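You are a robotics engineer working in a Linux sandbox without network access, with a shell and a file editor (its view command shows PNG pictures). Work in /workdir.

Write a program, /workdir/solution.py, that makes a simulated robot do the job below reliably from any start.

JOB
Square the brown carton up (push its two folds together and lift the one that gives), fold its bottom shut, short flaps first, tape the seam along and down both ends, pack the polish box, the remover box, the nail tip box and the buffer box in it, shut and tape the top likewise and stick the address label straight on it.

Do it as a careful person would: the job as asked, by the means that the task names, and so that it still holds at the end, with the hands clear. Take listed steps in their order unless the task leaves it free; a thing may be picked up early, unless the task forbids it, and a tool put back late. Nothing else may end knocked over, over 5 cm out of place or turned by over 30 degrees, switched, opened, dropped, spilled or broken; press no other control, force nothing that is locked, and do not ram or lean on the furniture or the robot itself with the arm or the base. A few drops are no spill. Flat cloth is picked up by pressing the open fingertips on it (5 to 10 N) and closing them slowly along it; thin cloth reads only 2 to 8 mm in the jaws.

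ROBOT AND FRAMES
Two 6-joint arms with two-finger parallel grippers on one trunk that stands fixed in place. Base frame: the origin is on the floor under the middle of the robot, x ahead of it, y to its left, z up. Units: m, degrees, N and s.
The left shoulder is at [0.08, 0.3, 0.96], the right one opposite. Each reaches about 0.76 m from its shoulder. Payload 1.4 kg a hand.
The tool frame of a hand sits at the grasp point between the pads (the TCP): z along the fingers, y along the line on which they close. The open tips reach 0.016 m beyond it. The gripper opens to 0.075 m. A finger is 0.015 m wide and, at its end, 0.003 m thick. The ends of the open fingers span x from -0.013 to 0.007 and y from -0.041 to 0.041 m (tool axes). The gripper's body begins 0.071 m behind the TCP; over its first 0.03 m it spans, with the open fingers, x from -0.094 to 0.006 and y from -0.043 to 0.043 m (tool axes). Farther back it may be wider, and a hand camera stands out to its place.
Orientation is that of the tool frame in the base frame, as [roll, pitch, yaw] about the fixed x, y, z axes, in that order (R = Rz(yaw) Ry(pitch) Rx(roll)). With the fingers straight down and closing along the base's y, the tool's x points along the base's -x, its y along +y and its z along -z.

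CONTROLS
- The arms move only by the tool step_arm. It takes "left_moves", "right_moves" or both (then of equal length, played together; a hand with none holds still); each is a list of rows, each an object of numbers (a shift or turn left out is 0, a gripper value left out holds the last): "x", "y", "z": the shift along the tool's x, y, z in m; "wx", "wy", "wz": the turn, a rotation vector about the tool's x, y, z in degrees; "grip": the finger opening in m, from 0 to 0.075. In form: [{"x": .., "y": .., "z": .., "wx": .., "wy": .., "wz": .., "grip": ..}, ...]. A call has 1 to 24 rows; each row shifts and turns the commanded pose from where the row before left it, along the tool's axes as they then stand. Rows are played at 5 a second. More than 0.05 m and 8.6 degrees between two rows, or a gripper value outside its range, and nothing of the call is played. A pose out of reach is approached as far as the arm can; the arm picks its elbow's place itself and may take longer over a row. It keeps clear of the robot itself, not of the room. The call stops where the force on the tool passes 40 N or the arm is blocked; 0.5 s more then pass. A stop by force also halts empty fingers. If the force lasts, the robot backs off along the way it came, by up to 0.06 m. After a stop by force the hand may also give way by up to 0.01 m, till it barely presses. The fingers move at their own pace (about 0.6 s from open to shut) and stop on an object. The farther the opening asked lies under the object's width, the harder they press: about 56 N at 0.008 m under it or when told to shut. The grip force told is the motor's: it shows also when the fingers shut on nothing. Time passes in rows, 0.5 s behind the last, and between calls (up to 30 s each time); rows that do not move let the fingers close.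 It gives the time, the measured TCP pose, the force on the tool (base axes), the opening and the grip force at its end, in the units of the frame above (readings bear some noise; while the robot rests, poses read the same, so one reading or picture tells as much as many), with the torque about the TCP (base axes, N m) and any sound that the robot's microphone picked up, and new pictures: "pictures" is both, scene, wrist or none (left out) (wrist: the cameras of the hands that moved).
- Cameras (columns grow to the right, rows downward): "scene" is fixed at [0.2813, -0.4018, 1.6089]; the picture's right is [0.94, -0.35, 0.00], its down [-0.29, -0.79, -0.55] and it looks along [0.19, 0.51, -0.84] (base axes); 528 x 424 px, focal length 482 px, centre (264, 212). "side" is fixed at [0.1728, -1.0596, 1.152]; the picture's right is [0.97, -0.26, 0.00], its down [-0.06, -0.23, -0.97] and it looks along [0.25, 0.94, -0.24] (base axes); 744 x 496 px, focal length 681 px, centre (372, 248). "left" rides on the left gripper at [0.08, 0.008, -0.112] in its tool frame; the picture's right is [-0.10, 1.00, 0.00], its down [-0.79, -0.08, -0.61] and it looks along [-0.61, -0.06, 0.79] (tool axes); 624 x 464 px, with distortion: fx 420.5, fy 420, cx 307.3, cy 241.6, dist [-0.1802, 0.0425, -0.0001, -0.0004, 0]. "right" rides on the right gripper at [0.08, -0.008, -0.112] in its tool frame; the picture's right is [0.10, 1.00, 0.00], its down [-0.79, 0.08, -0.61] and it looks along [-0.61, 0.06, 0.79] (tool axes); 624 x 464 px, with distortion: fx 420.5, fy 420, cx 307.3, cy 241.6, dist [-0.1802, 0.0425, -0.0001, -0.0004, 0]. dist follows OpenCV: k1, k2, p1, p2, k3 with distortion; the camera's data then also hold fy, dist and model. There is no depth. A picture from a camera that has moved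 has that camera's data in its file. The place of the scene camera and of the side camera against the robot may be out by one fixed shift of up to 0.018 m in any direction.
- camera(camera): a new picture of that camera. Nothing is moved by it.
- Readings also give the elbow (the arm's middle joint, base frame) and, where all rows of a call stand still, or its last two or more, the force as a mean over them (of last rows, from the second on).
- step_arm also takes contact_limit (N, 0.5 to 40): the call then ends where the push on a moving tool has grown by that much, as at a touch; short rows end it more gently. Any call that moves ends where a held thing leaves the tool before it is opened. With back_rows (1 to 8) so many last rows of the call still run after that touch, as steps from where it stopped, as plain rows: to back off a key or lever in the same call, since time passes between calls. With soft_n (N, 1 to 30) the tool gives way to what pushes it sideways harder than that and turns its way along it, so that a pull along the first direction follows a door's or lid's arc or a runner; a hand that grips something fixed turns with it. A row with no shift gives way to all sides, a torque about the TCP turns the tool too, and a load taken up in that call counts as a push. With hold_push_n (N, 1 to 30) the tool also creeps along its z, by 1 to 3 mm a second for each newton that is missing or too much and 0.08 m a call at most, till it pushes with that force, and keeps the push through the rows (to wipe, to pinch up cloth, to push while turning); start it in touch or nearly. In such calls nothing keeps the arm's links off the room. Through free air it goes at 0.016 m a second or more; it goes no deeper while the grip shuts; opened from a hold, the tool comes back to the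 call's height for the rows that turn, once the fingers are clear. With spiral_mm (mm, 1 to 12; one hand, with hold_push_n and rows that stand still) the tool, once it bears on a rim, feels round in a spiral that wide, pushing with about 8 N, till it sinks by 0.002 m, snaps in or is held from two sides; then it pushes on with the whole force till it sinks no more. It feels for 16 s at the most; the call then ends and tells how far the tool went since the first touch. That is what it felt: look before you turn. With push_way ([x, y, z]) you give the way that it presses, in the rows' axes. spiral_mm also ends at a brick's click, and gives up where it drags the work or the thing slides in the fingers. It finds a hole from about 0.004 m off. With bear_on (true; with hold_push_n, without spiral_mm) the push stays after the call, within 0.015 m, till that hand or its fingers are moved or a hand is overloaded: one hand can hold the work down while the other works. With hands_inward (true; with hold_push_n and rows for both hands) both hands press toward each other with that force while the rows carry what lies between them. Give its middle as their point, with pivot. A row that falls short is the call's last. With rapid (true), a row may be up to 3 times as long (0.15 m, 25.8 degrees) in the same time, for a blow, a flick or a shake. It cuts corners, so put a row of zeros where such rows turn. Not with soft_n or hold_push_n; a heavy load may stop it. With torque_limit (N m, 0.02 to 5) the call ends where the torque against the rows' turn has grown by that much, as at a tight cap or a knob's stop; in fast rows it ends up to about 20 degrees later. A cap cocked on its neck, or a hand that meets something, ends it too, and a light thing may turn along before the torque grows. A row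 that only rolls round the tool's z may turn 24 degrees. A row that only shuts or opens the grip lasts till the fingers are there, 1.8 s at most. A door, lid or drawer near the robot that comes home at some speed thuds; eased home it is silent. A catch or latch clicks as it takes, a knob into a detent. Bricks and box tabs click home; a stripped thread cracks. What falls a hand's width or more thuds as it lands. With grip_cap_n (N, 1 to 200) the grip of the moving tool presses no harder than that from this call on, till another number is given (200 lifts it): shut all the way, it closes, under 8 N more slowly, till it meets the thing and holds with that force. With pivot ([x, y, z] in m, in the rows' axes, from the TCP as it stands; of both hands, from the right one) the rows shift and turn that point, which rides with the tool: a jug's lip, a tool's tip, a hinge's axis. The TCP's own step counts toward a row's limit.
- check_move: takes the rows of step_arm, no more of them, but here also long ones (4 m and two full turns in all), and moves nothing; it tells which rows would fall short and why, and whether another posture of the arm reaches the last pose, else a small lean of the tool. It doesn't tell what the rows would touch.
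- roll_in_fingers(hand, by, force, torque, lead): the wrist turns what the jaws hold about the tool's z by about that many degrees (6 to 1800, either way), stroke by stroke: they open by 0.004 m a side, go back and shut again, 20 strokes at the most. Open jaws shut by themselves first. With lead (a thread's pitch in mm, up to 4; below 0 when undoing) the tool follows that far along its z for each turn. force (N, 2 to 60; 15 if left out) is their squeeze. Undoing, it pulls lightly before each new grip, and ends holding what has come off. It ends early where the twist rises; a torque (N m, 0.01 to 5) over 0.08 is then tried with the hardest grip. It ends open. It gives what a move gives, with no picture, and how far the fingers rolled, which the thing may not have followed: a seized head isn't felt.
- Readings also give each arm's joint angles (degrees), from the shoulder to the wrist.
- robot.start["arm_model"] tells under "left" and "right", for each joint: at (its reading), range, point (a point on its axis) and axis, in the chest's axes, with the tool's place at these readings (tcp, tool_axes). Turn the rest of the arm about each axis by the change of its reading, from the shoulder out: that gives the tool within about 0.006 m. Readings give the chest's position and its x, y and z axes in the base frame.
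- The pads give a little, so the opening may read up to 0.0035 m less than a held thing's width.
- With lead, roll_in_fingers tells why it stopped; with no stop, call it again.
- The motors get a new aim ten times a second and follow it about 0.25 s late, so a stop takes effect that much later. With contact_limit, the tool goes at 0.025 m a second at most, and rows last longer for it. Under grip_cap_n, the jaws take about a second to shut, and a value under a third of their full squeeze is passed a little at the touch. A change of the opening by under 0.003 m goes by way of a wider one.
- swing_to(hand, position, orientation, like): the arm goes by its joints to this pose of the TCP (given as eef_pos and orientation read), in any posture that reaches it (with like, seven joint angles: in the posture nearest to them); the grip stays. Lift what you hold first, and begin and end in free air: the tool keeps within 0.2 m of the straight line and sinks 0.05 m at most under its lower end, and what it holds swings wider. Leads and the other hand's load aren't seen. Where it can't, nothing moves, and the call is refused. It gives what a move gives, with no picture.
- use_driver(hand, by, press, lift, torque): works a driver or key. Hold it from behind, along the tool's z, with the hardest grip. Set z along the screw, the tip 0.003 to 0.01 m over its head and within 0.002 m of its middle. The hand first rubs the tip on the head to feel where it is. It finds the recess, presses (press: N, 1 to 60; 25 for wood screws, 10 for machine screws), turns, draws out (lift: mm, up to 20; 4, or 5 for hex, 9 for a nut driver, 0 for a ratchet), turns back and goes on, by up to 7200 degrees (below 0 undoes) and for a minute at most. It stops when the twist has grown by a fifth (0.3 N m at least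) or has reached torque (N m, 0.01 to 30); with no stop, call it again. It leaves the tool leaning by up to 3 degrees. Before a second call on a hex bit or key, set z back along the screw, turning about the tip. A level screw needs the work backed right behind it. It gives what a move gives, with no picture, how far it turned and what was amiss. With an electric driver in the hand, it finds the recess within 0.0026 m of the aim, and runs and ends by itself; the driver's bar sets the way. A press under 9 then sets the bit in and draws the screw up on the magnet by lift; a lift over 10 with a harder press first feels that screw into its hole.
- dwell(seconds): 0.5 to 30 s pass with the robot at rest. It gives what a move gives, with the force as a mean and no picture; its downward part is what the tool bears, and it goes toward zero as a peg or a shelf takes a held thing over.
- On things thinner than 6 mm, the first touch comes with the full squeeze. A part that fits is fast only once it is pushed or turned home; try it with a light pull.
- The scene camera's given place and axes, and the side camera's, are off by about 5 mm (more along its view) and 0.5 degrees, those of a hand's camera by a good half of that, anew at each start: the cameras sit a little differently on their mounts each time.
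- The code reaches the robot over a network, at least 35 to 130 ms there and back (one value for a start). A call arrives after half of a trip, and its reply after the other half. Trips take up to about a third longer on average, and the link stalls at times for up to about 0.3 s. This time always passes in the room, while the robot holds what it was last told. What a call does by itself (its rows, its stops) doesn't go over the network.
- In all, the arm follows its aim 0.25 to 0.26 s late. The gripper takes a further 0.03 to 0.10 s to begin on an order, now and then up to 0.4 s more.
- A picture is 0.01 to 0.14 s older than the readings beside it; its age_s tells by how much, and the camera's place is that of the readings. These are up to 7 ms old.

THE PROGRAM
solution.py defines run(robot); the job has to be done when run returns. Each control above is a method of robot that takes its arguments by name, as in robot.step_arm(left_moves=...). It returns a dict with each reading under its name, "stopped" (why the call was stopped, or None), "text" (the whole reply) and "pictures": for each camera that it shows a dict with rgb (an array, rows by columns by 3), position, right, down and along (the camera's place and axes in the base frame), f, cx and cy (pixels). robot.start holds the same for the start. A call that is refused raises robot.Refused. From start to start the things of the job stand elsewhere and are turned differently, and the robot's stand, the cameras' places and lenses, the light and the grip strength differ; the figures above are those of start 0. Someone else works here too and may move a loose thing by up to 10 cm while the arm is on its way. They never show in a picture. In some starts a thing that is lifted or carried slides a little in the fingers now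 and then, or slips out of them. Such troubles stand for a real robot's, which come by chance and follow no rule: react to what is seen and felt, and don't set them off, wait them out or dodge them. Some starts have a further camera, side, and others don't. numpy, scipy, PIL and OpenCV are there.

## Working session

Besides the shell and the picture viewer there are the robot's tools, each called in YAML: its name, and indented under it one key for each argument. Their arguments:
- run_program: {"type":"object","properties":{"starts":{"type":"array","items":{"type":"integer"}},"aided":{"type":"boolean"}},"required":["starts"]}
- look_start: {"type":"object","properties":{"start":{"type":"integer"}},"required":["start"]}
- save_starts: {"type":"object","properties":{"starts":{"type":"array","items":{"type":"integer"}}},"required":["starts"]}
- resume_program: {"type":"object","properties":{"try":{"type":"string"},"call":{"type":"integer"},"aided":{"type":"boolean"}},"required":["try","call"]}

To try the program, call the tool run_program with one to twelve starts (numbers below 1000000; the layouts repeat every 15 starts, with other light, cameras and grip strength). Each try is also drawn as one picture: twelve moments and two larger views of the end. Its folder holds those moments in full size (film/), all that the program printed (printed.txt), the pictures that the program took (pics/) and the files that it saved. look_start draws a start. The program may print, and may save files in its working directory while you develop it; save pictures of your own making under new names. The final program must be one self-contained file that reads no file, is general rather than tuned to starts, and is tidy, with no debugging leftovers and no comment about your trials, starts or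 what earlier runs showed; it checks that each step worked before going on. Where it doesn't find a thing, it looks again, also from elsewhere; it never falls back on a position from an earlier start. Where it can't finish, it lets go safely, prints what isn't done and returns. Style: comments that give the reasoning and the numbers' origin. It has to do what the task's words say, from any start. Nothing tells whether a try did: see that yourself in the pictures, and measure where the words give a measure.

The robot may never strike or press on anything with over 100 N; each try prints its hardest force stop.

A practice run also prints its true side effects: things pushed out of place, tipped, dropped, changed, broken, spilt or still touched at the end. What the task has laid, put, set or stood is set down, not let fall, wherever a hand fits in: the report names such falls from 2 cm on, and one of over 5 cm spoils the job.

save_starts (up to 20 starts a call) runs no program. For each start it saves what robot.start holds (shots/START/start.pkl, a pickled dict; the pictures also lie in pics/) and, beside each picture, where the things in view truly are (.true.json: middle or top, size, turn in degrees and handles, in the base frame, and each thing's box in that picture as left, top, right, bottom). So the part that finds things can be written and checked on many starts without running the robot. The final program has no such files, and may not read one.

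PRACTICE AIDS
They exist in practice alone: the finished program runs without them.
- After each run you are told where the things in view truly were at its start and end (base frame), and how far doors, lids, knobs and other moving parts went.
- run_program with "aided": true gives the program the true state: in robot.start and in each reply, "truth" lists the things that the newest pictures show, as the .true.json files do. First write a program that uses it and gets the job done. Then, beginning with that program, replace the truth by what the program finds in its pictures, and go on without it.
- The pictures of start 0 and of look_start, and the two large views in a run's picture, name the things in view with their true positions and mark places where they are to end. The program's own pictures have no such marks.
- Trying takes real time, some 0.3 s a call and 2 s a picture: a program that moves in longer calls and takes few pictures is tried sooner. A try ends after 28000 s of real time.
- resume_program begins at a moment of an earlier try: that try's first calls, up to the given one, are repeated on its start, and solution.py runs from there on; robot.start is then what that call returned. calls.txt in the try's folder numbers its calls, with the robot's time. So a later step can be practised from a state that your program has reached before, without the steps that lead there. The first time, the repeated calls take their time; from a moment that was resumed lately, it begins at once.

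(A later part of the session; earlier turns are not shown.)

run_program:
  starts: [46,47,48,49,50,52,53,55,56,57,58,59]
  aided: true

```text
start 46: the program ran to its end; ended at 1404 s after 644 calls; force stops 0; side effects: none; picture: runs/082_start46/film.png
truly, at the start (base frame, m): brown carton middle [0.499, -0.104, 0.742], turned -88.0 degrees; polish box middle [0.562, 0.319, 0.763], turned 178.0 degrees; brown carton inside top [0.457, -0.106, 0.818], turned -88.0 degrees; remover box middle [0.559, 0.236, 0.765], turned 178.0 degrees; nail tip box middle [0.439, 0.323, 0.757], turned 178.0 degrees; buffer box middle [0.436, 0.24, 0.759], turned 178.0 degrees; address label middle [0.481, 0.129, 0.821], turned 178.0 degrees; brown carton left bottom flap middle [0.416, -0.077, 0.748], turned to 0.0 degrees (shut 90.0, open 0.0); brown carton front bottom flap middle [0.413, -0.107, 0.742], turned to 0.0 degrees (shut 90.0, open 0.0); brown carton back bottom flap middle [0.418, -0.257, 0.751], turned to 0.0 degrees (shut 90.0, open 0.0); brown carton left wall middle [0.498, -0.074, 0.748], turned to 2.0 degrees (shut 90.0, open 0.0); label feeder middle [0.48, 0.091, 0.783], turned 178.0 degrees; brown carton right bottom flap middle [0.423, -0.287, 0.744], turned to -0.0 degrees (shut 90.0, open 0.0); brown carton back wall middle [0.504, -0.254, 0.751], turned to 178.0 degrees (shut 90.0, open 0.0); green work board middle [0.503, 0.196, 0.743], turned 178.0 degrees; brown carton right wall middle [0.506, -0.284, 0.744], turned to 2.0 degrees (shut 90.0, open 0.0)
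truly, at the end (base frame, m): brown carton middle [0.557, -0.234, 0.79], turned -109.0 degrees; address label middle [0.466, -0.164, 0.84], turned 162.0 degrees; brown carton right top flap middle [0.461, -0.276, 0.834], turned to 89.8 degrees (shut 90.0, open 0.0); brown carton back top flap middle [0.447, -0.2, 0.838], turned to 90.1 degrees (shut 90.0, open 0.0); brown carton right wall middle [0.449, -0.312, 0.79], turned to 88.5 degrees (shut 90.0, open 0.0); brown carton front top flap middle [0.521, -0.222, 0.838], turned to 90.1 degrees (shut 90.0, open 0.0); brown carton back wall middle [0.411, -0.188, 0.79], turned to 91.5 degrees (shut 90.0, open 0.0); brown carton left top flap middle [0.507, -0.147, 0.834], turned to 89.8 degrees (shut 90.0, open 0.0); brown carton back bottom flap middle [0.447, -0.2, 0.742], turned to 90.0 degrees (shut 90.0, open 0.0); red tape gun middle [0.541, -0.464, 0.775], turned 6.0 degrees; green work board middle [0.503, 0.196, 0.743], turned 178.0 degrees; brown work board middle [0.556, -0.457, 0.743], turned -84.0 degrees; brown carton left wall middle [0.518, -0.11, 0.79], turned to 88.5 degrees (shut 90.0, open 0.0); label feeder middle [0.48, 0.09, 0.783], turned 178.0 degrees
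truly, parts that move: brown carton left bottom flap turns from 90 (shut) to 0 (open) degrees: 0 at the start, -3.5 to 98.3 on the way, 89.7 at the end; brown carton front bottom flap turns from 90 (shut) to 0 (open) degrees: 0 at the start, -3.6 to 90.3 on the way, 90 at the end; brown carton back bottom flap turns from 90 (shut) to 0 (open) degrees: 0 at the start, -0.5 to 90.3 on the way, 90 at the end; brown carton left wall turns from 90 (shut) to 0 (open) degrees: 2 at the start, 2 to 135 on the way, 88.5 at the end; brown carton right bottom flap turns from 90 (shut) to 0 (open) degrees: -0 at the start, -6.4 to 97.4 on the way, 89.7 at the end; brown carton back wall turns from 90 (shut) to 0 (open) degrees: 178 at the start, 45 to 178 on the way, 91.5 at the end; brown carton right wall turns from 90 (shut) to 0 (open) degrees: 2 at the start, 2 to 135 on the way, 88.5 at the end; brown carton right top flap turns from 90 (shut) to 0 (open) degrees: -0 at the start, -8.7 to 94.6 on the way, 89.8 at the end
C[ 0.484 -0.211  0.79 ] y-19 p-90 r0 w88 bB90 bT90 fT90 lT90 rT90

start 47: the program ran to its end; ended at 388 s after 169 calls; force stops 6, the hardest at 49 N; side effects: none; picture: runs/082_start47/film.png
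truly, at the start (base frame, m): brown carton middle [0.525, -0.09, 0.742], turned -90.0 degrees; polish box middle [0.627, 0.389, 0.763], turned -178.0 degrees; brown carton inside top [0.482, -0.09, 0.818], turned -90.0 degrees; remover box middle [0.63, 0.306, 0.765], turned -178.0 degrees; nail tip box middle [0.504, 0.384, 0.757], turned -178.0 degrees; buffer box middle [0.507, 0.301, 0.759], turned -178.0 degrees; address label middle [0.56, 0.193, 0.821], turned -178.0 degrees; brown carton left bottom flap middle [0.442, -0.06, 0.748], turned to 0.0 degrees (shut 90.0, open 0.0); brown carton front bottom flap middle [0.438, -0.09, 0.742], turned to 0.0 degrees (shut 90.0, open 0.0); brown carton back bottom flap middle [0.438, -0.24, 0.751], turned to 0.0 degrees (shut 90.0, open 0.0); brown carton left wall middle [0.525, -0.06, 0.748], turned to 2.0 degrees (shut 90.0, open 0.0); brown carton right bottom flap middle [0.442, -0.27, 0.744], turned to -0.0 degrees (shut 90.0, open 0.0); brown carton back wall middle [0.525, -0.24, 0.751], turned to 178.0 degrees (shut 90.0, open 0.0); brown carton right wall middle [0.525, -0.27, 0.744], turned to 2.0 degrees (shut 90.0, open 0.0); label feeder middle [0.561, 0.155, 0.783], turned -178.0 degrees; brown carton left top flap middle [0.607, -0.06, 0.748], turned to 0.0 degrees (shut 90.0, open 0.0)
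truly, at the end (base frame, m): brown carton middle [0.479, 0.011, 0.745], turned -93.0 degrees; polish box middle [0.627, 0.39, 0.763], turned -178.0 degrees; brown carton inside top [0.437, 0.01, 0.822], turned -93.0 degrees; remover box middle [0.631, 0.307, 0.765], turned -178.0 degrees; nail tip box middle [0.504, 0.385, 0.757], turned -178.0 degrees; buffer box middle [0.508, 0.302, 0.759], turned -178.0 degrees; address label middle [0.587, 0.247, 0.821], turned 168.0 degrees; brown carton left bottom flap middle [0.398, 0.045, 0.753], turned to -0.2 degrees (shut 90.0, open 0.0); brown carton right bottom flap middle [0.388, -0.165, 0.742], turned to 0.6 degrees (shut 90.0, open 0.0); brown carton back bottom flap middle [0.386, -0.135, 0.75], turned to -0.2 degrees (shut 90.0, open 0.0); brown carton front bottom flap middle [0.393, 0.015, 0.746], turned to 0.5 degrees (shut 90.0, open 0.0); brown carton left wall middle [0.481, 0.041, 0.753], turned to 2.0 degrees (shut 90.0, open 0.0); brown carton right wall middle [0.47, -0.169, 0.742], turned to 2.0 degrees (shut 90.0, open 0.0); brown carton back wall middle [0.472, -0.139, 0.749], turned to 178.0 degrees (shut 90.0, open 0.0); label feeder middle [0.579, 0.209, 0.783], turned 168.0 degrees; brown carton left top flap middle [0.563, 0.037, 0.753], turned to -0.0 degrees (shut 90.0, open 0.0)
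truly, parts that move: brown carton left bottom flap turns from 90 (shut) to 0 (open) degrees: 0 at the start, -0.8 to 0 on the way, -0.2 at the end; brown carton front bottom flap turns from 90 (shut) to 0 (open) degrees: 0 at the start, 0 to 1.1 on the way, 0.5 at the end; brown carton back bottom flap turns from 90 (shut) to 0 (open) degrees: 0 at the start, -0.3 to 0.1 on the way, -0.2 at the end; brown carton left wall turns from 90 (shut) to 0 (open) degrees: 2 at the start, 2 to 2.1 on the way, 2 at the end; brown carton right bottom flap turns from 90 (shut) to 0 (open) degrees: -0 at the start, -0 to 0.7 on the way, 0.6 at the end; brown carton back wall turns from 90 (shut) to 0 (open) degrees: 178 at the start, 177.9 to 178 on the way, 178 at the end; brown carton right wall turns from 90 (shut) to 0 (open) degrees: 2 at the start, 2 to 2.1 on the way, 2 at the end; brown carton left top flap turns from 90 (shut) to 0 (open) degrees: 0 at the start, -0.6 to 0 on the way, -0 at the end
FAILED stand_bottom_up Trouble('the carton does not turn over')
C[ 0.476 -0.064  0.748] y-3 p-1 r2 w2 bB-0 fB0 lB-0 rB1 lT-0

start 48: the program ran to its end; ended at 184 s after 96 calls; force stops 0; side effects: order front bottom is still touched; picture: runs/082_start48/film.png
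truly, at the start (base frame, m): brown carton middle [0.328, -0.053, 0.742], turned -78.0 degrees; polish box middle [0.563, 0.154, 0.763], turned 85.0 degrees; brown carton inside top [0.287, -0.062, 0.818], turned -78.0 degrees; remover box middle [0.48, 0.161, 0.765], turned 85.0 degrees; nail tip box middle [0.573, 0.277, 0.757], turned 85.0 degrees; buffer box middle [0.49, 0.283, 0.759], turned 85.0 degrees; address label middle [0.377, 0.245, 0.821], turned 85.0 degrees; label feeder middle [0.339, 0.248, 0.783], turned 85.0 degrees; brown carton left bottom flap middle [0.241, -0.041, 0.748], turned to 0.0 degrees (shut 90.0, open 0.0); brown carton left wall middle [0.322, -0.023, 0.748], turned to 2.0 degrees (shut 90.0, open 0.0); brown carton front bottom flap middle [0.244, -0.071, 0.742], turned to 0.0 degrees (shut 90.0, open 0.0); brown carton left top flap middle [0.402, -0.006, 0.748], turned to 0.0 degrees (shut 90.0, open 0.0); green work board middle [0.443, 0.219, 0.743], turned 85.0 degrees; brown carton front top flap middle [0.413, -0.035, 0.742], turned to 0.0 degrees (shut 90.0, open 0.0); brown carton back bottom flap middle [0.276, -0.218, 0.751], turned to 0.0 degrees (shut 90.0, open 0.0); brown carton back wall middle [0.36, -0.199, 0.751], turned to 178.0 degrees (shut 90.0, open 0.0)
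truly, at the end (base frame, m): brown carton middle [0.236, -0.028, 0.808], turned -89.0 degrees; polish box middle [0.563, 0.154, 0.763], turned 85.0 degrees; brown carton inside top [0.243, -0.028, 0.895], turned -89.0 degrees; remover box middle [0.48, 0.161, 0.765], turned 85.0 degrees; nail tip box middle [0.573, 0.277, 0.757], turned 85.0 degrees; buffer box middle [0.49, 0.283, 0.759], turned 85.0 degrees; address label middle [0.377, 0.245, 0.821], turned 85.0 degrees; brown carton right bottom flap middle [0.21, -0.14, 0.917], turned to 0.1 degrees (shut 90.0, open 0.0); brown carton left bottom flap middle [0.208, 0.073, 0.917], turned to 0.0 degrees (shut 90.0, open 0.0); brown carton right wall middle [0.279, -0.14, 0.872], turned to 85.8 degrees (shut 90.0, open 0.0); brown carton back bottom flap middle [0.248, -0.038, 0.983], turned to 0.0 degrees (shut 90.0, open 0.0); brown carton back wall middle [0.32, -0.038, 0.936], turned to 94.2 degrees (shut 90.0, open 0.0); brown carton left wall middle [0.277, 0.074, 0.872], turned to 85.8 degrees (shut 90.0, open 0.0); brown carton front bottom flap middle [0.164, -0.028, 0.856], turned to 1.3 degrees (shut 90.0, open 0.0); brown carton right top flap middle [0.347, -0.139, 0.826], turned to -0.2 degrees (shut 90.0, open 0.0); brown carton back top flap middle [0.392, -0.037, 0.888], turned to 0.0 degrees (shut 90.0, open 0.0)
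truly, parts that move: brown carton left bottom flap turns from 90 (shut) to 0 (open) degrees: 0 at the start, 0 to 0 on the way, 0 at the end; brown carton left wall turns from 90 (shut) to 0 (open) degrees: 2 at the start, 2 to 135 on the way, 85.8 at the end; brown carton front bottom flap turns from 90 (shut) to 0 (open) degrees: 0 at the start, 0 to 1.3 on the way, 1.3 at the end; brown carton left top flap turns from 90 (shut) to 0 (open) degrees: 0 at the start, 0 to 1.8 on the way, 1.4 at the end; brown carton front top flap turns from 90 (shut) to 0 (open) degrees: 0 at the start, 0 to 0 on the way, 0 at the end; brown carton back bottom flap turns from 90 (shut) to 0 (open) degrees: 0 at the start, 0 to 0 on the way, 0 at the end; brown carton back wall turns from 90 (shut) to 0 (open) degrees: 178 at the start, 45 to 178 on the way, 94.2 at the end; brown carton right bottom flap turns from 90 (shut) to 0 (open) degrees: -0 at the start, -0 to 0.1 on the way, 0.1 at the end
FAILED stand_bottom_up Trouble('the carton does not look as it should')
C[ 0.278 -0.033  0.872] y1 p33 r-0 w86 bB0 fB1 lB0 rB0 bT0 rT-0

start 49: the program ran to its end; ended at 1048 s after 512 calls; force stops 1, the hardest at 50 N; side effects: order gun is still touched; picture: runs/082_start49/film.png
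truly, at the start (base frame, m): brown carton middle [0.455, -0.071, 0.742], turned -72.0 degrees; polish box middle [0.424, 0.329, 0.763], turned -77.0 degrees; brown carton inside top [0.415, -0.084, 0.818], turned -72.0 degrees; remover box middle [0.505, 0.347, 0.765], turned -77.0 degrees; nail tip box middle [0.451, 0.209, 0.757], turned -77.0 degrees; buffer box middle [0.532, 0.227, 0.759], turned -77.0 degrees; address label middle [0.629, 0.297, 0.821], turned -77.0 degrees; brown carton left bottom flap middle [0.367, -0.068, 0.748], turned to 0.0 degrees (shut 90.0, open 0.0); brown carton front bottom flap middle [0.372, -0.098, 0.742], turned to 0.0 degrees (shut 90.0, open 0.0); brown carton left wall middle [0.445, -0.043, 0.748], turned to 2.0 degrees (shut 90.0, open 0.0); brown carton back bottom flap middle [0.418, -0.241, 0.751], turned to 0.0 degrees (shut 90.0, open 0.0); brown carton right bottom flap middle [0.431, -0.268, 0.744], turned to -0.0 degrees (shut 90.0, open 0.0); brown carton back wall middle [0.501, -0.214, 0.751], turned to 178.0 degrees (shut 90.0, open 0.0); brown carton left top flap middle [0.524, -0.018, 0.748], turned to 0.0 degrees (shut 90.0, open 0.0); brown carton front top flap middle [0.537, -0.045, 0.742], turned to 0.0 degrees (shut 90.0, open 0.0); brown carton right wall middle [0.51, -0.243, 0.744], turned to 2.0 degrees (shut 90.0, open 0.0)
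truly, at the end (base frame, m): brown carton middle [0.503, -0.017, 0.79], turned -101.0 degrees; address label middle [0.629, 0.297, 0.821], turned -77.0 degrees; brown carton back top flap middle [0.389, 0.002, 0.838], turned to 90.3 degrees (shut 90.0, open 0.0); brown carton left top flap middle [0.441, 0.063, 0.834], turned to 90.0 degrees (shut 90.0, open 0.0); brown carton back wall middle [0.351, 0.009, 0.79], turned to 91.1 degrees (shut 90.0, open 0.0); red tape gun middle [0.515, -0.447, 0.872], turned -4.0 degrees; brown carton front top flap middle [0.465, -0.01, 0.838], turned to 90.1 degrees (shut 90.0, open 0.0); brown carton right top flap middle [0.414, -0.072, 0.834], turned to 90.0 degrees (shut 90.0, open 0.0); brown carton left wall middle [0.447, 0.101, 0.79], turned to 88.9 degrees (shut 90.0, open 0.0); brown carton back bottom flap middle [0.389, 0.002, 0.742], turned to 90.0 degrees (shut 90.0, open 0.0); brown carton right wall middle [0.407, -0.109, 0.79], turned to 88.9 degrees (shut 90.0, open 0.0); brown carton front bottom flap middle [0.465, -0.01, 0.742], turned to 90.0 degrees (shut 90.0, open 0.0); brown work board middle [0.508, -0.446, 0.743], turned -91.0 degrees; green work board middle [0.558, 0.302, 0.743], turned -77.0 degrees; pink towel middle [0.762, -0.579, 0.767], its own corners [[0.71, -0.487, 0.743], [0.799, -0.582, 0.742], [0.682, -0.666, 0.746], [0.818, -0.466, 0.743]], 21% lying open; label feeder middle [0.666, 0.306, 0.783], turned -77.0 degrees
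truly, parts that move: brown carton left bottom flap turns from 90 (shut) to 0 (open) degrees: 0 at the start, -6.1 to 98.2 on the way, 89.7 at the end; brown carton front bottom flap turns from 90 (shut) to 0 (open) degrees: 0 at the start, -1.5 to 90.3 on the way, 90 at the end; brown carton left wall turns from 90 (shut) to 0 (open) degrees: 2 at the start, 2 to 135 on the way, 88.9 at the end; brown carton back bottom flap turns from 90 (shut) to 0 (open) degrees: 0 at the start, -1.5 to 90.3 on the way, 90 at the end; brown carton right bottom flap turns from 90 (shut) to 0 (open) degrees: -0 at the start, -6.9 to 97.9 on the way, 89.7 at the end; brown carton back wall turns from 90 (shut) to 0 (open) degrees: 178 at the start, 45 to 178 on the way, 91.1 at the end; brown carton left top flap turns from 90 (shut) to 0 (open) degrees: 0 at the start, -3.1 to 94.5 on the way, 90 at the end; brown carton front top flap turns from 90 (shut) to 0 (open) degrees: 0 at the start, -0.3 to 90.3 on the way, 90.1 at the end
FAILED job.tape_seam( ) Trouble('stopped in row 23 (right hand): the force on the tool passed its limit at 50 N (the reading
C[ 0.427 -0.004  0.79 ] y-11 p-90 r-0 w89 bB90 fB90 bT90 fT90 lT90 rT90

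start 50: the program ran to its end; ended at 2461 s after 1184 calls; force stops 0; side effects: none; picture: runs/082_start50/film.png
truly, at the start (base frame, m): brown carton middle [0.482, -0.076, 0.742], turned -98.0 degrees; polish box middle [0.369, 0.24, 0.763], turned -91.0 degrees; brown carton inside top [0.44, -0.07, 0.818], turned -98.0 degrees; remover box middle [0.452, 0.239, 0.765], turned -91.0 degrees; nail tip box middle [0.366, 0.117, 0.757], turned -91.0 degrees; buffer box middle [0.449, 0.116, 0.759], turned -91.0 degrees; address label middle [0.56, 0.162, 0.821], turned -91.0 degrees; brown carton back bottom flap middle [0.375, -0.212, 0.751], turned to 0.0 degrees (shut 90.0, open 0.0); brown carton front bottom flap middle [0.396, -0.064, 0.742], turned to 0.0 degrees (shut 90.0, open 0.0); brown carton left bottom flap middle [0.405, -0.034, 0.748], turned to 0.0 degrees (shut 90.0, open 0.0); brown carton right bottom flap middle [0.374, -0.242, 0.744], turned to -0.0 degrees (shut 90.0, open 0.0); brown carton back wall middle [0.46, -0.224, 0.751], turned to 178.0 degrees (shut 90.0, open 0.0); brown carton left wall middle [0.486, -0.046, 0.748], turned to 2.0 degrees (shut 90.0, open 0.0); brown carton right wall middle [0.456, -0.254, 0.744], turned to 2.0 degrees (shut 90.0, open 0.0); brown carton back top flap middle [0.545, -0.237, 0.751], turned to 0.0 degrees (shut 90.0, open 0.0); brown carton front top flap middle [0.567, -0.089, 0.742], turned to 0.0 degrees (shut 90.0, open 0.0)
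truly, at the end (base frame, m): brown carton middle [0.484, -0.158, 0.79], turned -107.0 degrees; address label middle [0.392, -0.082, 0.84], turned 162.0 degrees; brown carton right top flap middle [0.39, -0.203, 0.834], turned to 89.7 degrees (shut 90.0, open 0.0); brown carton right wall middle [0.379, -0.239, 0.79], turned to 88.6 degrees (shut 90.0, open 0.0); brown carton back top flap middle [0.373, -0.127, 0.838], turned to 90.1 degrees (shut 90.0, open 0.0); brown carton front top flap middle [0.448, -0.147, 0.838], turned to 90.0 degrees (shut 90.0, open 0.0); red tape gun middle [0.464, -0.455, 0.775], turned -4.0 degrees; brown carton back wall middle [0.337, -0.116, 0.79], turned to 91.4 degrees (shut 90.0, open 0.0); brown carton left top flap middle [0.431, -0.072, 0.834], turned to 89.7 degrees (shut 90.0, open 0.0); brown work board middle [0.492, -0.463, 0.743], turned -93.0 degrees; green work board middle [0.493, 0.183, 0.743], turned -91.0 degrees
truly, parts that move: brown carton back bottom flap turns from 90 (shut) to 0 (open) degrees: 0 at the start, -1.1 to 90.3 on the way, 90 at the end; brown carton front bottom flap turns from 90 (shut) to 0 (open) degrees: 0 at the start, -0.8 to 90.3 on the way, 90 at the end; brown carton left bottom flap turns from 90 (shut) to 0 (open) degrees: 0 at the start, -2.5 to 96.7 on the way, 89.7 at the end; brown carton right bottom flap turns from 90 (shut) to 0 (open) degrees: -0 at the start, -8.1 to 97.6 on the way, 89.7 at the end; brown carton back wall turns from 90 (shut) to 0 (open) degrees: 178 at the start, 45 to 178 on the way, 91.4 at the end; brown carton left wall turns from 90 (shut) to 0 (open) degrees: 2 at the start, 2 to 135 on the way, 88.6 at the end; brown carton right wall turns from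 90 (shut) to 0 (open) degrees: 2 at the start, 2 to 135 on the way, 88.6 at the end; brown carton back top flap turns from 90 (shut) to 0 (open) degrees: 0 at the start, -2.6 to 90.3 on the way, 90.1 at the end
C[ 0.411 -0.137  0.79 ] y-17 p-90 r-0 w89 bT90 fT90 lT90 rT90

start 52: the program ran to its end; ended at 1815 s after 880 calls; force stops 0; side effects: none; picture: runs/082_start52/film.png
truly, at the start (base frame, m): brown carton middle [0.502, -0.121, 0.742], turned -67.0 degrees; polish box middle [0.523, 0.099, 0.763], turned 9.0 degrees; brown carton inside top [0.464, -0.137, 0.818], turned -67.0 degrees; remover box middle [0.51, 0.181, 0.765], turned 9.0 degrees; nail tip box middle [0.645, 0.119, 0.757], turned 9.0 degrees; buffer box middle [0.632, 0.201, 0.759], turned 9.0 degrees; address label middle [0.567, 0.302, 0.821], turned 9.0 degrees; brown carton left bottom flap middle [0.415, -0.125, 0.748], turned to 0.0 degrees (shut 90.0, open 0.0); brown carton front bottom flap middle [0.423, -0.154, 0.742], turned to 0.0 degrees (shut 90.0, open 0.0); brown carton left wall middle [0.491, -0.093, 0.748], turned to 2.0 degrees (shut 90.0, open 0.0); brown carton back bottom flap middle [0.481, -0.292, 0.751], turned to 0.0 degrees (shut 90.0, open 0.0); brown carton right bottom flap middle [0.496, -0.319, 0.744], turned to -0.0 degrees (shut 90.0, open 0.0); brown carton left top flap middle [0.567, -0.061, 0.748], turned to 0.0 degrees (shut 90.0, open 0.0); brown carton back wall middle [0.561, -0.259, 0.751], turned to 178.0 degrees (shut 90.0, open 0.0); brown carton front top flap middle [0.582, -0.087, 0.742], turned to 0.0 degrees (shut 90.0, open 0.0); brown carton right wall middle [0.572, -0.287, 0.744], turned to 2.0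 degrees (shut 90.0, open 0.0)
truly, at the end (base frame, m): brown carton middle [0.525, -0.065, 0.79], turned -49.0 degrees; address label middle [0.424, -0.118, 0.84], turned -140.0 degrees; brown carton back top flap middle [0.44, -0.144, 0.838], turned to 90.1 degrees (shut 90.0, open 0.0); brown carton right top flap middle [0.512, -0.169, 0.834], turned to 89.8 degrees (shut 90.0, open 0.0); brown carton back wall middle [0.411, -0.169, 0.79], turned to 91.7 degrees (shut 90.0, open 0.0); red tape gun middle [0.512, -0.474, 0.775], turned -7.0 degrees; brown carton right wall middle [0.538, -0.198, 0.79], turned to 88.3 degrees (shut 90.0, open 0.0); label feeder middle [0.561, 0.339, 0.783], turned 9.0 degrees; brown carton front top flap middle [0.496, -0.09, 0.838], turned to 90.1 degrees (shut 90.0, open 0.0); brown carton left top flap middle [0.424, -0.065, 0.834], turned to 89.8 degrees (shut 90.0, open 0.0); brown work board middle [0.542, -0.499, 0.743], turned -97.0 degrees; brown carton back bottom flap middle [0.44, -0.144, 0.742], turned to 90.0 degrees (shut 90.0, open 0.0); green work board middle [0.558, 0.232, 0.743], turned 9.0 degrees
truly, parts that move: brown carton left bottom flap turns from 90 (shut) to 0 (open) degrees: 0 at the start, -3.8 to 93.8 on the way, 89.7 at the end; brown carton front bottom flap turns from 90 (shut) to 0 (open) degrees: 0 at the start, -1.5 to 90.3 on the way, 90 at the end; brown carton left wall turns from 90 (shut) to 0 (open) degrees: 2 at the start, 2 to 135 on the way, 88.3 at the end; brown carton back bottom flap turns from 90 (shut) to 0 (open) degrees: 0 at the start, -1.6 to 90.3 on the way, 90 at the end; brown carton right bottom flap turns from 90 (shut) to 0 (open) degrees: -0 at the start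, -6.7 to 94.4 on the way, 89.7 at the end; brown carton left top flap turns from 90 (shut) to 0 (open) degrees: 0 at the start, -1.6 to 97.8 on the way, 89.8 at the end; brown carton back wall turns from 90 (shut) to 0 (open) degrees: 178 at the start, 45 to 178 on the way, 91.7 at the end; brown carton front top flap turns from 90 (shut) to 0 (open) degrees: 0 at the start, -1.2 to 90.3 on the way, 90.1 at the end
C[ 0.468 -0.117  0.79 ] y41 p-90 r0 w88 bB90 bT90 fT90 lT90 rT90

start 53: the program ran to its end; ended at 1497 s after 697 calls; force stops 0; side effects: none; picture: runs/082_start53/film.png
truly, at the start (base frame, m): brown carton middle [0.408, -0.027, 0.742], turned -79.0 degrees; polish box middle [0.51, 0.195, 0.763], turned 72.0 degrees; brown carton inside top [0.367, -0.035, 0.818], turned -79.0 degrees; remover box middle [0.431, 0.22, 0.765], turned 72.0 degrees; nail tip box middle [0.548, 0.312, 0.757], turned 72.0 degrees; buffer box middle [0.469, 0.338, 0.759], turned 72.0 degrees; address label middle [0.349, 0.326, 0.821], turned 72.0 degrees; label feeder middle [0.313, 0.337, 0.783], turned 72.0 degrees; brown carton left bottom flap middle [0.321, -0.014, 0.748], turned to 0.0 degrees (shut 90.0, open 0.0); brown carton front bottom flap middle [0.323, -0.044, 0.742], turned to 0.0 degrees (shut 90.0, open 0.0); green work board middle [0.408, 0.286, 0.743], turned 72.0 degrees; brown carton left wall middle [0.402, 0.002, 0.748], turned to 2.0 degrees (shut 90.0, open 0.0); brown carton back bottom flap middle [0.352, -0.191, 0.751], turned to 0.0 degrees (shut 90.0, open 0.0); brown carton right bottom flap middle [0.362, -0.22, 0.744], turned to -0.0 degrees (shut 90.0, open 0.0); brown carton back wall middle [0.437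, -0.174, 0.751], turned to 178.0 degrees (shut 90.0, open 0.0); brown carton left top flap middle [0.483, 0.018, 0.748], turned to 0.0 degrees (shut 90.0, open 0.0)
truly, at the end (base frame, m): brown carton middle [0.377, -0.099, 0.79], turned -55.0 degrees; brown carton inside top [0.314, -0.143, 0.748], turned -55.0 degrees; address label middle [0.301, -0.183, 0.84], turned 35.0 degrees; brown carton right top flap middle [0.354, -0.199, 0.834], turned to 89.7 degrees (shut 90.0, open 0.0); label feeder middle [0.313, 0.338, 0.783], turned 72.0 degrees; brown carton back top flap middle [0.283, -0.166, 0.838], turned to 90.1 degrees (shut 90.0, open 0.0); brown carton right wall middle [0.376, -0.231, 0.79], turned to 89.5 degrees (shut 90.0, open 0.0); red tape gun middle [0.358, -0.432, 0.775], turned 6.0 degrees; brown carton front top flap middle [0.346, -0.12, 0.838], turned to 89.6 degrees (shut 90.0, open 0.0); brown carton back wall middle [0.252, -0.187, 0.79], turned to 90.5 degrees (shut 90.0, open 0.0); green work board middle [0.408, 0.286, 0.743], turned 72.0 degrees; brown work board middle [0.393, -0.429, 0.743], turned -82.0 degrees
truly, parts that move: brown carton left bottom flap turns from 90 (shut) to 0 (open) degrees: 0 at the start, -4.3 to 95.4 on the way, 89.7 at the end; brown carton front bottom flap turns from 90 (shut) to 0 (open) degrees: 0 at the start, -0.6 to 90.3 on the way, 90 at the end; brown carton left wall turns from 90 (shut) to 0 (open) degrees: 2 at the start, 2 to 135 on the way, 89.5 at the end; brown carton back bottom flap turns from 90 (shut) to 0 (open) degrees: 0 at the start, 0 to 90.3 on the way, 90 at the end; brown carton right bottom flap turns from 90 (shut) to 0 (open) degrees: -0 at the start, -8.2 to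 99.6 on the way, 89.7 at the end; brown carton back wall turns from 90 (shut) to 0 (open) degrees: 178 at the start, 45 to 178 on the way, 90.5 at the end; brown carton left top flap turns from 90 (shut) to 0 (open) degrees: 0 at the start, -0.4 to 92.9 on the way, 89.7 at the end; brown carton right wall turns from 90 (shut) to 0 (open) degrees: 2 at the start, 2 to 135 on the way, 89.5 at the end
C[ 0.315 -0.143  0.79 ] y35 p-90 r0 w90 bT90 fT90 rT90

start 55: the program ran to its end; ended at 1287 s after 623 calls; force stops 0; side effects: none; picture: runs/082_start55/film.png
truly, at the start (base frame, m): brown carton middle [0.526, 0.018, 0.742], turned -107.0 degrees; polish box middle [0.396, 0.402, 0.763], turned -91.0 degrees; brown carton inside top [0.485, 0.03, 0.818], turned -107.0 degrees; remover box middle [0.479, 0.4, 0.765], turned -91.0 degrees; nail tip box middle [0.394, 0.279, 0.757], turned -91.0 degrees; buffer box middle [0.477, 0.277, 0.759], turned -91.0 degrees; address label middle [0.588, 0.324, 0.821], turned -91.0 degrees; brown carton back bottom flap middle [0.398, -0.099, 0.751], turned to 0.0 degrees (shut 90.0, open 0.0); brown carton front bottom flap middle [0.443, 0.044, 0.742], turned to 0.0 degrees (shut 90.0, open 0.0); brown carton right bottom flap middle [0.393, -0.129, 0.744], turned to -0.0 degrees (shut 90.0, open 0.0); brown carton left bottom flap middle [0.456, 0.071, 0.748], turned to 0.0 degrees (shut 90.0, open 0.0); green work board middle [0.52, 0.345, 0.743], turned -91.0 degrees; brown carton back wall middle [0.481, -0.125, 0.751], turned to 178.0 degrees (shut 90.0, open 0.0); brown carton right wall middle [0.472, -0.154, 0.744], turned to 2.0 degrees (shut 90.0, open 0.0); brown carton left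 wall middle [0.535, 0.047, 0.748], turned to 2.0 degrees (shut 90.0, open 0.0); label feeder middle [0.626, 0.323, 0.783], turned -91.0 degrees
truly, at the end (base frame, m): brown carton middle [0.498, 0.02, 0.79], turned -74.0 degrees; address label middle [0.379, 0.032, 0.84], turned -165.0 degrees; red tape gun middle [0.481, -0.417, 0.775], turned -9.0 degrees; brown carton left top flap middle [0.406, 0.065, 0.834], turned to 89.9 degrees (shut 90.0, open 0.0); green work board middle [0.52, 0.345, 0.743], turned -91.0 degrees; brown work board middle [0.495, -0.425, 0.743], turned -98.0 degrees; brown carton left wall middle [0.396, 0.101, 0.79], turned to 89.6 degrees (shut 90.0, open 0.0); brown carton right top flap middle [0.443, -0.068, 0.834], turned to 89.9 degrees (shut 90.0, open 0.0); brown carton right wall middle [0.453, -0.104, 0.79], turned to 89.6 degrees (shut 90.0, open 0.0); label feeder middle [0.626, 0.323, 0.783], turned -91.0 degrees; brown carton back top flap middle [0.387, -0.012, 0.838], turned to 90.2 degrees (shut 90.0, open 0.0)
truly, parts that move: brown carton back bottom flap turns from 90 (shut) to 0 (open) degrees: 0 at the start, -1.4 to 90.3 on the way, 90 at the end; brown carton front bottom flap turns from 90 (shut) to 0 (open) degrees: 0 at the start, -1.4 to 90.3 on the way, 90 at the end; brown carton right bottom flap turns from 90 (shut) to 0 (open) degrees: -0 at the start, -6.2 to 98.1 on the way, 89.7 at the end; brown carton left bottom flap turns from 90 (shut) to 0 (open) degrees: 0 at the start, -3 to 96.6 on the way, 89.7 at the end; brown carton back wall turns from 90 (shut) to 0 (open) degrees: 178 at the start, 45 to 178 on the way, 90.4 at the end; brown carton right wall turns from 90 (shut) to 0 (open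) degrees: 2 at the start, 2 to 135 on the way, 89.6 at the end; brown carton left wall turns from 90 (shut) to 0 (open) degrees: 2 at the start, 2 to 135 on the way, 89.6 at the end; brown carton back top flap turns from 90 (shut) to 0 (open) degrees: 0 at the start, -3.3 to 90.3 on the way, 90.2 at the end
C[ 0.424 -0.001  0.79 ] y16 p-90 r-0 w90 bT90 lT90 rT90

start 56: the program ran to its end; ended at 1598 s after 719 calls; force stops 0; side effects: none; picture: runs/082_start56/film.png
truly, at the start (base frame, m): brown carton middle [0.425, -0.09, 0.742], turned -90.0 degrees; polish box middle [0.626, 0.177, 0.763], turned 88.0 degrees; brown carton inside top [0.382, -0.09, 0.818], turned -90.0 degrees; remover box middle [0.543, 0.179, 0.765], turned 89.0 degrees; nail tip box middle [0.629, 0.3, 0.757], turned 89.0 degrees; buffer box middle [0.546, 0.302, 0.759], turned 88.0 degrees; address label middle [0.435, 0.257, 0.821], turned 89.0 degrees; label feeder middle [0.397, 0.258, 0.783], turned 88.0 degrees; brown carton left bottom flap middle [0.342, -0.06, 0.748], turned to 0.0 degrees (shut 90.0, open 0.0); brown carton front bottom flap middle [0.338, -0.09, 0.742], turned to 0.0 degrees (shut 90.0, open 0.0); brown carton left wall middle [0.425, -0.06, 0.748], turned to 2.0 degrees (shut 90.0, open 0.0); brown carton back bottom flap middle [0.338, -0.24, 0.751], turned to 0.0 degrees (shut 90.0, open 0.0); green work board middle [0.502, 0.235, 0.743], turned 88.0 degrees; brown carton right bottom flap middle [0.342, -0.27, 0.744], turned to -0.0 degrees (shut 90.0, open 0.0); brown carton back wall middle [0.425, -0.24, 0.751], turned to 178.0 degrees (shut 90.0, open 0.0); brown carton left top flap middle [0.507, -0.06, 0.748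], turned to 0.0 degrees (shut 90.0, open 0.0)
truly, at the end (base frame, m): brown carton middle [0.448, -0.082, 0.79], turned -44.0 degrees; brown carton inside top [0.394, -0.137, 0.748], turned -44.0 degrees; address label middle [0.374, -0.17, 0.84], turned 44.0 degrees; brown carton back top flap middle [0.372, -0.17, 0.838], turned to 90.0 degrees (shut 90.0, open 0.0); brown carton right top flap middle [0.445, -0.188, 0.834], turned to 89.7 degrees (shut 90.0, open 0.0); label feeder middle [0.397, 0.258, 0.783], turned 88.0 degrees; brown carton back wall middle [0.346, -0.197, 0.79], turned to 92.5 degrees (shut 90.0, open 0.0); brown carton front top flap middle [0.421, -0.11, 0.838], turned to 90.0 degrees (shut 90.0, open 0.0); brown carton right wall middle [0.474, -0.214, 0.79], turned to 87.5 degrees (shut 90.0, open 0.0); red tape gun middle [0.426, -0.461, 0.775], turned -4.0 degrees; brown carton left top flap middle [0.348, -0.091, 0.834], turned to 89.7 degrees (shut 90.0, open 0.0); brown work board middle [0.452, -0.46, 0.743], turned -90.0 degrees; brown carton back bottom flap middle [0.372, -0.17, 0.742], turned to 90.0 degrees (shut 90.0, open 0.0); green work board middle [0.502, 0.235, 0.743], turned 88.0 degrees; brown carton left wall middle [0.32, -0.066, 0.79], turned to 87.5 degrees (shut 90.0, open 0.0)
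truly, parts that move: brown carton left bottom flap turns from 90 (shut) to 0 (open) degrees: 0 at the start, -1.7 to 95.6 on the way, 89.7 at the end; brown carton front bottom flap turns from 90 (shut) to 0 (open) degrees: 0 at the start, -1.5 to 90.3 on the way, 90 at the end; brown carton left wall turns from 90 (shut) to 0 (open) degrees: 2 at the start, 2 to 135 on the way, 87.5 at the end; brown carton back bottom flap turns from 90 (shut) to 0 (open) degrees: 0 at the start, -1.5 to 90.3 on the way, 90 at the end; brown carton right bottom flap turns from 90 (shut) to 0 (open) degrees: -0 at the start, -1.2 to 93.5 on the way, 89.7 at the end; brown carton back wall turns from 90 (shut) to 0 (open) degrees: 178 at the start, 45 to 178 on the way, 92.5 at the end; brown carton left top flap turns from 90 (shut) to 0 (open) degrees: 0 at the start, -0.5 to 91.2 on the way, 89.7 at the end; brown carton right wall turns from 90 (shut) to 0 (open) degrees: 2 at the start, 2 to 135 on the way, 87.5 at the end
C[ 0.397 -0.14   0.79 ] y46 p-90 r0 w88 bB90 bT90 fT90 lT90 rT90

start 57: the program ran to its end; ended at 1347 s after 629 calls; force stops 0; side effects: none; picture: runs/082_start57/film.png
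truly, at the start (base frame, m): brown carton middle [0.471, -0.102, 0.742], turned -112.0 degrees; polish box middle [0.333, 0.25, 0.763], turned -94.0 degrees; brown carton inside top [0.432, -0.087, 0.818], turned -112.0 degrees; remover box middle [0.416, 0.244, 0.765], turned -94.0 degrees; nail tip box middle [0.324, 0.128, 0.757], turned -94.0 degrees; buffer box middle [0.407, 0.122, 0.759], turned -94.0 degrees; address label middle [0.52, 0.162, 0.821], turned -94.0 degrees; brown carton front bottom flap middle [0.391, -0.07, 0.742], turned to 0.0 degrees (shut 90.0, open 0.0); brown carton left bottom flap middle [0.405, -0.044, 0.748], turned to 0.0 degrees (shut 90.0, open 0.0); brown carton back bottom flap middle [0.335, -0.21, 0.751], turned to 0.0 degrees (shut 90.0, open 0.0); brown carton right bottom flap middle [0.328, -0.239, 0.744], turned to -0.0 degrees (shut 90.0, open 0.0); brown carton left wall middle [0.482, -0.074, 0.748], turned to 2.0 degrees (shut 90.0, open 0.0); brown carton back wall middle [0.416, -0.242, 0.751], turned to 178.0 degrees (shut 90.0, open 0.0); brown carton right wall middle [0.404, -0.27, 0.744], turned to 2.0 degrees (shut 90.0, open 0.0); green work board middle [0.454, 0.186, 0.743], turned -94.0 degrees; brown carton left top flap middle [0.559, -0.105, 0.748], turned to 0.0 degrees (shut 90.0, open 0.0)
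truly, at the end (base frame, m): brown carton middle [0.466, -0.172, 0.79], turned -115.0 degrees; address label middle [0.383, -0.085, 0.84], turned 154.0 degrees; brown carton right top flap middle [0.364, -0.203, 0.834], turned to 90.0 degrees (shut 90.0, open 0.0); brown carton right wall middle [0.349, -0.238, 0.79], turned to 87.6 degrees (shut 90.0, open 0.0); brown carton front top flap middle [0.431, -0.155, 0.838], turned to 90.1 degrees (shut 90.0, open 0.0); brown carton back top flap middle [0.359, -0.128, 0.838], turned to 90.3 degrees (shut 90.0, open 0.0); red tape gun middle [0.429, -0.476, 0.775], turned -2.0 degrees; brown carton left top flap middle [0.425, -0.08, 0.834], turned to 90.0 degrees (shut 90.0, open 0.0); brown carton back wall middle [0.324, -0.112, 0.79], turned to 92.4 degrees (shut 90.0, open 0.0); brown work board middle [0.442, -0.482, 0.743], turned -91.0 degrees; green work board middle [0.454, 0.186, 0.743], turned -94.0 degrees; brown carton front bottom flap middle [0.431, -0.155, 0.742], turned to 90.0 degrees (shut 90.0, open 0.0); brown carton back bottom flap middle [0.359, -0.128, 0.742], turned to 90.0 degrees (shut 90.0, open 0.0); label feeder middle [0.558, 0.159, 0.783], turned -94.0 degrees
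truly, parts that move: brown carton front bottom flap turns from 90 (shut) to 0 (open) degrees: 0 at the start, -1.2 to 90.3 on the way, 90 at the end; brown carton left bottom flap turns from 90 (shut) to 0 (open) degrees: 0 at the start, -3.5 to 99.1 on the way, 89.7 at the end; brown carton back bottom flap turns from 90 (shut) to 0 (open) degrees: 0 at the start, -0.2 to 90.3 on the way, 90 at the end; brown carton right bottom flap turns from 90 (shut) to 0 (open) degrees: -0 at the start, -9.8 to 99.5 on the way, 89.7 at the end; brown carton left wall turns from 90 (shut) to 0 (open) degrees: 2 at the start, 2 to 135 on the way, 87.6 at the end; brown carton back wall turns from 90 (shut) to 0 (open) degrees: 178 at the start, 45 to 178 on the way, 92.4 at the end; brown carton right wall turns from 90 (shut) to 0 (open) degrees: 2 at the start, 2 to 135 on the way, 87.6 at the end; brown carton left top flap turns from 90 (shut) to 0 (open) degrees: 0 at the start, -1.7 to 93.5 on the way, 90 at the end
C[ 0.395 -0.142  0.79 ] y-25 p-90 r-0 w88 bB90 fB90 bT90 fT90 lT90 rT90

start 58: the program ran to its end; ended at 680 s after 333 calls; force stops 0; side effects: none; picture: runs/082_start58/film.png
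truly, at the start (base frame, m): brown carton middle [0.424, -0.13, 0.742], turned -104.0 degrees; polish box middle [0.322, 0.22, 0.763], turned -88.0 degrees; brown carton inside top [0.383, -0.12, 0.819], turned -104.0 degrees; remover box middle [0.405, 0.223, 0.765], turned -88.0 degrees; nail tip box middle [0.326, 0.097, 0.757], turned -88.0 degrees; buffer box middle [0.409, 0.1, 0.759], turned -88.0 degrees; address label middle [0.518, 0.152, 0.821], turned -88.0 degrees; brown carton back bottom flap middle [0.304, -0.254, 0.751], turned to 0.0 degrees (shut 90.0, open 0.0); brown carton front bottom flap middle [0.341, -0.109, 0.742], turned to 0.1 degrees (shut 90.0, open 0.0); brown carton back wall middle [0.388, -0.275, 0.751], turned to 178.0 degrees (shut 90.0, open 0.0); brown carton left bottom flap middle [0.352, -0.081, 0.748], turned to 0.0 degrees (shut 90.0, open 0.0); brown carton left wall middle [0.432, -0.101, 0.748], turned to 2.0 degrees (shut 90.0, open 0.0); brown carton right bottom flap middle [0.3, -0.284, 0.744], turned to -0.0 degrees (shut 90.0, open 0.0); brown carton right wall middle [0.38, -0.305, 0.745], turned to 2.0 degrees (shut 90.0, open 0.0); green work board middle [0.449, 0.169, 0.743], turned -88.0 degrees; brown carton back top flap middle [0.471, -0.296, 0.751], turned to -0.0 degrees (shut 90.0, open 0.0)
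truly, at the end (base frame, m): brown carton middle [0.441, -0.251, 0.79], turned -92.0 degrees; polish box middle [0.367, 0.21, 0.763], turned -87.0 degrees; remover box middle [0.411, 0.222, 0.765], turned -87.0 degrees; nail tip box middle [0.326, 0.097, 0.757], turned -88.0 degrees; buffer box middle [0.409, 0.1, 0.759], turned -88.0 degrees; address label middle [0.518, 0.152, 0.821], turned -88.0 degrees; brown carton back top flap middle [0.288, -0.251, 0.877], turned to 0.8 degrees (shut 90.0, open 0.0); brown carton left top flap middle [0.369, -0.144, 0.872], turned to -0.1 degrees (shut 90.0, open 0.0); brown carton back wall middle [0.287, -0.251, 0.79], turned to 92.5 degrees (shut 90.0, open 0.0); brown carton front top flap middle [0.441, -0.251, 0.876], turned to -0.2 degrees (shut 90.0, open 0.0); brown carton right top flap middle [0.36, -0.357, 0.872], turned to 0.0 degrees (shut 90.0, open 0.0); brown carton left wall middle [0.369, -0.144, 0.79], turned to 87.5 degrees (shut 90.0, open 0.0); brown carton back bottom flap middle [0.325, -0.252, 0.742], turned to 89.9 degrees (shut 90.0, open 0.0); brown carton left bottom flap middle [0.369, -0.182, 0.746], turned to 89.8 degrees (shut 90.0, open 0.0); brown carton right wall middle [0.36, -0.357, 0.79], turned to 87.5 degrees (shut 90.0, open 0.0); brown carton front bottom flap middle [0.403, -0.249, 0.742], turned to 90.1 degrees (shut 90.0, open 0.0)
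truly, parts that move: brown carton back bottom flap turns from 90 (shut) to 0 (open) degrees: 0 at the start, -1.1 to 90.3 on the way, 89.9 at the end; brown carton front bottom flap turns from 90 (shut) to 0 (open) degrees: 0.1 at the start, -2.4 to 90.3 on the way, 90.1 at the end; brown carton back wall turns from 90 (shut) to 0 (open) degrees: 178 at the start, 45 to 178 on the way, 92.5 at the end; brown carton left bottom flap turns from 90 (shut) to 0 (open) degrees: 0 at the start, -1.7 to 96.5 on the way, 89.8 at the end; brown carton left wall turns from 90 (shut) to 0 (open) degrees: 2 at the start, 2 to 135 on the way, 87.5 at the end; brown carton right bottom flap turns from 90 (shut) to 0 (open) degrees: -0 at the start, -4.5 to 95.2 on the way, 89.8 at the end; brown carton right wall turns from 90 (shut) to 0 (open) degrees: 2 at the start, 2 to 135 on the way, 87.5 at the end; brown carton back top flap turns from 90 (shut) to 0 (open) degrees: -0 at the start, -0.1 to 1.8 on the way, 0.8 at the end
FAILED pack Trouble('the polish box is not in the carton')
C[ 0.364 -0.251  0.79 ] y-2 p-90 r0 w88 bB90 fB90 lB90 bT1 fT-0 lT-0 rT0

start 59: the program ran to its end; ended at 1121 s after 553 calls; force stops 0; side effects: none; picture: runs/082_start59/film.png
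truly, at the start (base frame, m): polish box middle [0.437, 0.236, 0.763], turned -16.0 degrees; brown carton inside top [0.469, -0.005, 0.818], turned -106.0 degrees; remover box middle [0.46, 0.316, 0.765], turned -16.0 degrees; nail tip box middle [0.556, 0.202, 0.757], turned -16.0 degrees; buffer box middle [0.579, 0.282, 0.759], turned -16.0 degrees; address label middle [0.563, 0.401, 0.821], turned -16.0 degrees; brown carton back bottom flap middle [0.385, -0.137, 0.751], turned to 0.0 degrees (shut 90.0, open 0.0); brown carton right bottom flap middle [0.38, -0.167, 0.744], turned to -0.0 degrees (shut 90.0, open 0.0); brown carton front bottom flap middle [0.426, 0.007, 0.742], turned to 0.0 degrees (shut 90.0, open 0.0); brown carton left bottom flap middle [0.438, 0.035, 0.748], turned to 0.0 degrees (shut 90.0, open 0.0); brown carton back wall middle [0.468, -0.161, 0.751], turned to 178.0 degrees (shut 90.0, open 0.0); green work board middle [0.525, 0.341, 0.743], turned -16.0 degrees; brown carton right wall middle [0.459, -0.19, 0.744], turned to 2.0 degrees (shut 90.0, open 0.0); brown carton left wall middle [0.518, 0.012, 0.748], turned to 2.0 degrees (shut 90.0, open 0.0); label feeder middle [0.573, 0.438, 0.783], turned -16.0 degrees; brown carton back top flap middle [0.551, -0.185, 0.751], turned to 0.0 degrees (shut 90.0, open 0.0)
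truly, at the end (base frame, m): brown carton middle [0.538, -0.057, 0.79], turned -73.0 degrees; brown carton inside top [0.465, -0.08, 0.748], turned -73.0 degrees; address label middle [0.419, -0.046, 0.84], turned -163.0 degrees; brown carton right top flap middle [0.485, -0.145, 0.834], turned to 89.8 degrees (shut 90.0, open 0.0); red tape gun middle [0.484, -0.376, 0.775], turned -2.0 degrees; brown carton back top flap middle [0.427, -0.09, 0.838], turned to 90.1 degrees (shut 90.0, open 0.0); brown carton right wall middle [0.496, -0.181, 0.79], turned to 90.2 degrees (shut 90.0, open 0.0); brown work board middle [0.511, -0.38, 0.743], turned -91.0 degrees; brown carton back wall middle [0.391, -0.102, 0.79], turned to 89.8 degrees (shut 90.0, open 0.0); label feeder middle [0.573, 0.437, 0.783], turned -16.0 degrees; green work board middle [0.525, 0.341, 0.743], turned -16.0 degrees; brown carton front top flap middle [0.501, -0.068, 0.838], turned to 90.0 degrees (shut 90.0, open 0.0)
truly, parts that move: brown carton back bottom flap turns from 90 (shut) to 0 (open) degrees: 0 at the start, -1.9 to 90.3 on the way, 90 at the end; brown carton right bottom flap turns from 90 (shut) to 0 (open) degrees: -0 at the start, -3.4 to 100.2 on the way, 89.7 at the end; brown carton front bottom flap turns from 90 (shut) to 0 (open) degrees: 0 at the start, -1 to 90.3 on the way, 90 at the end; brown carton left bottom flap turns from 90 (shut) to 0 (open) degrees: 0 at the start, -2.8 to 96.5 on the way, 89.7 at the end; brown carton back wall turns from 90 (shut) to 0 (open) degrees: 178 at the start, 45 to 178 on the way, 89.8 at the end; brown carton right wall turns from 90 (shut) to 0 (open) degrees: 2 at the start, 2 to 135 on the way, 90.2 at the end; brown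 carton left wall turns from 90 (shut) to 0 (open) degrees: 2 at the start, 2 to 135 on the way, 90.2 at the end; brown carton back top flap turns from 90 (shut) to 0 (open) degrees: 0 at the start, -2.2 to 90.3 on the way, 90.1 at the end
C[ 0.464 -0.079  0.79 ] y17 p-90 r0 w90 bT90 fT90 rT90
```

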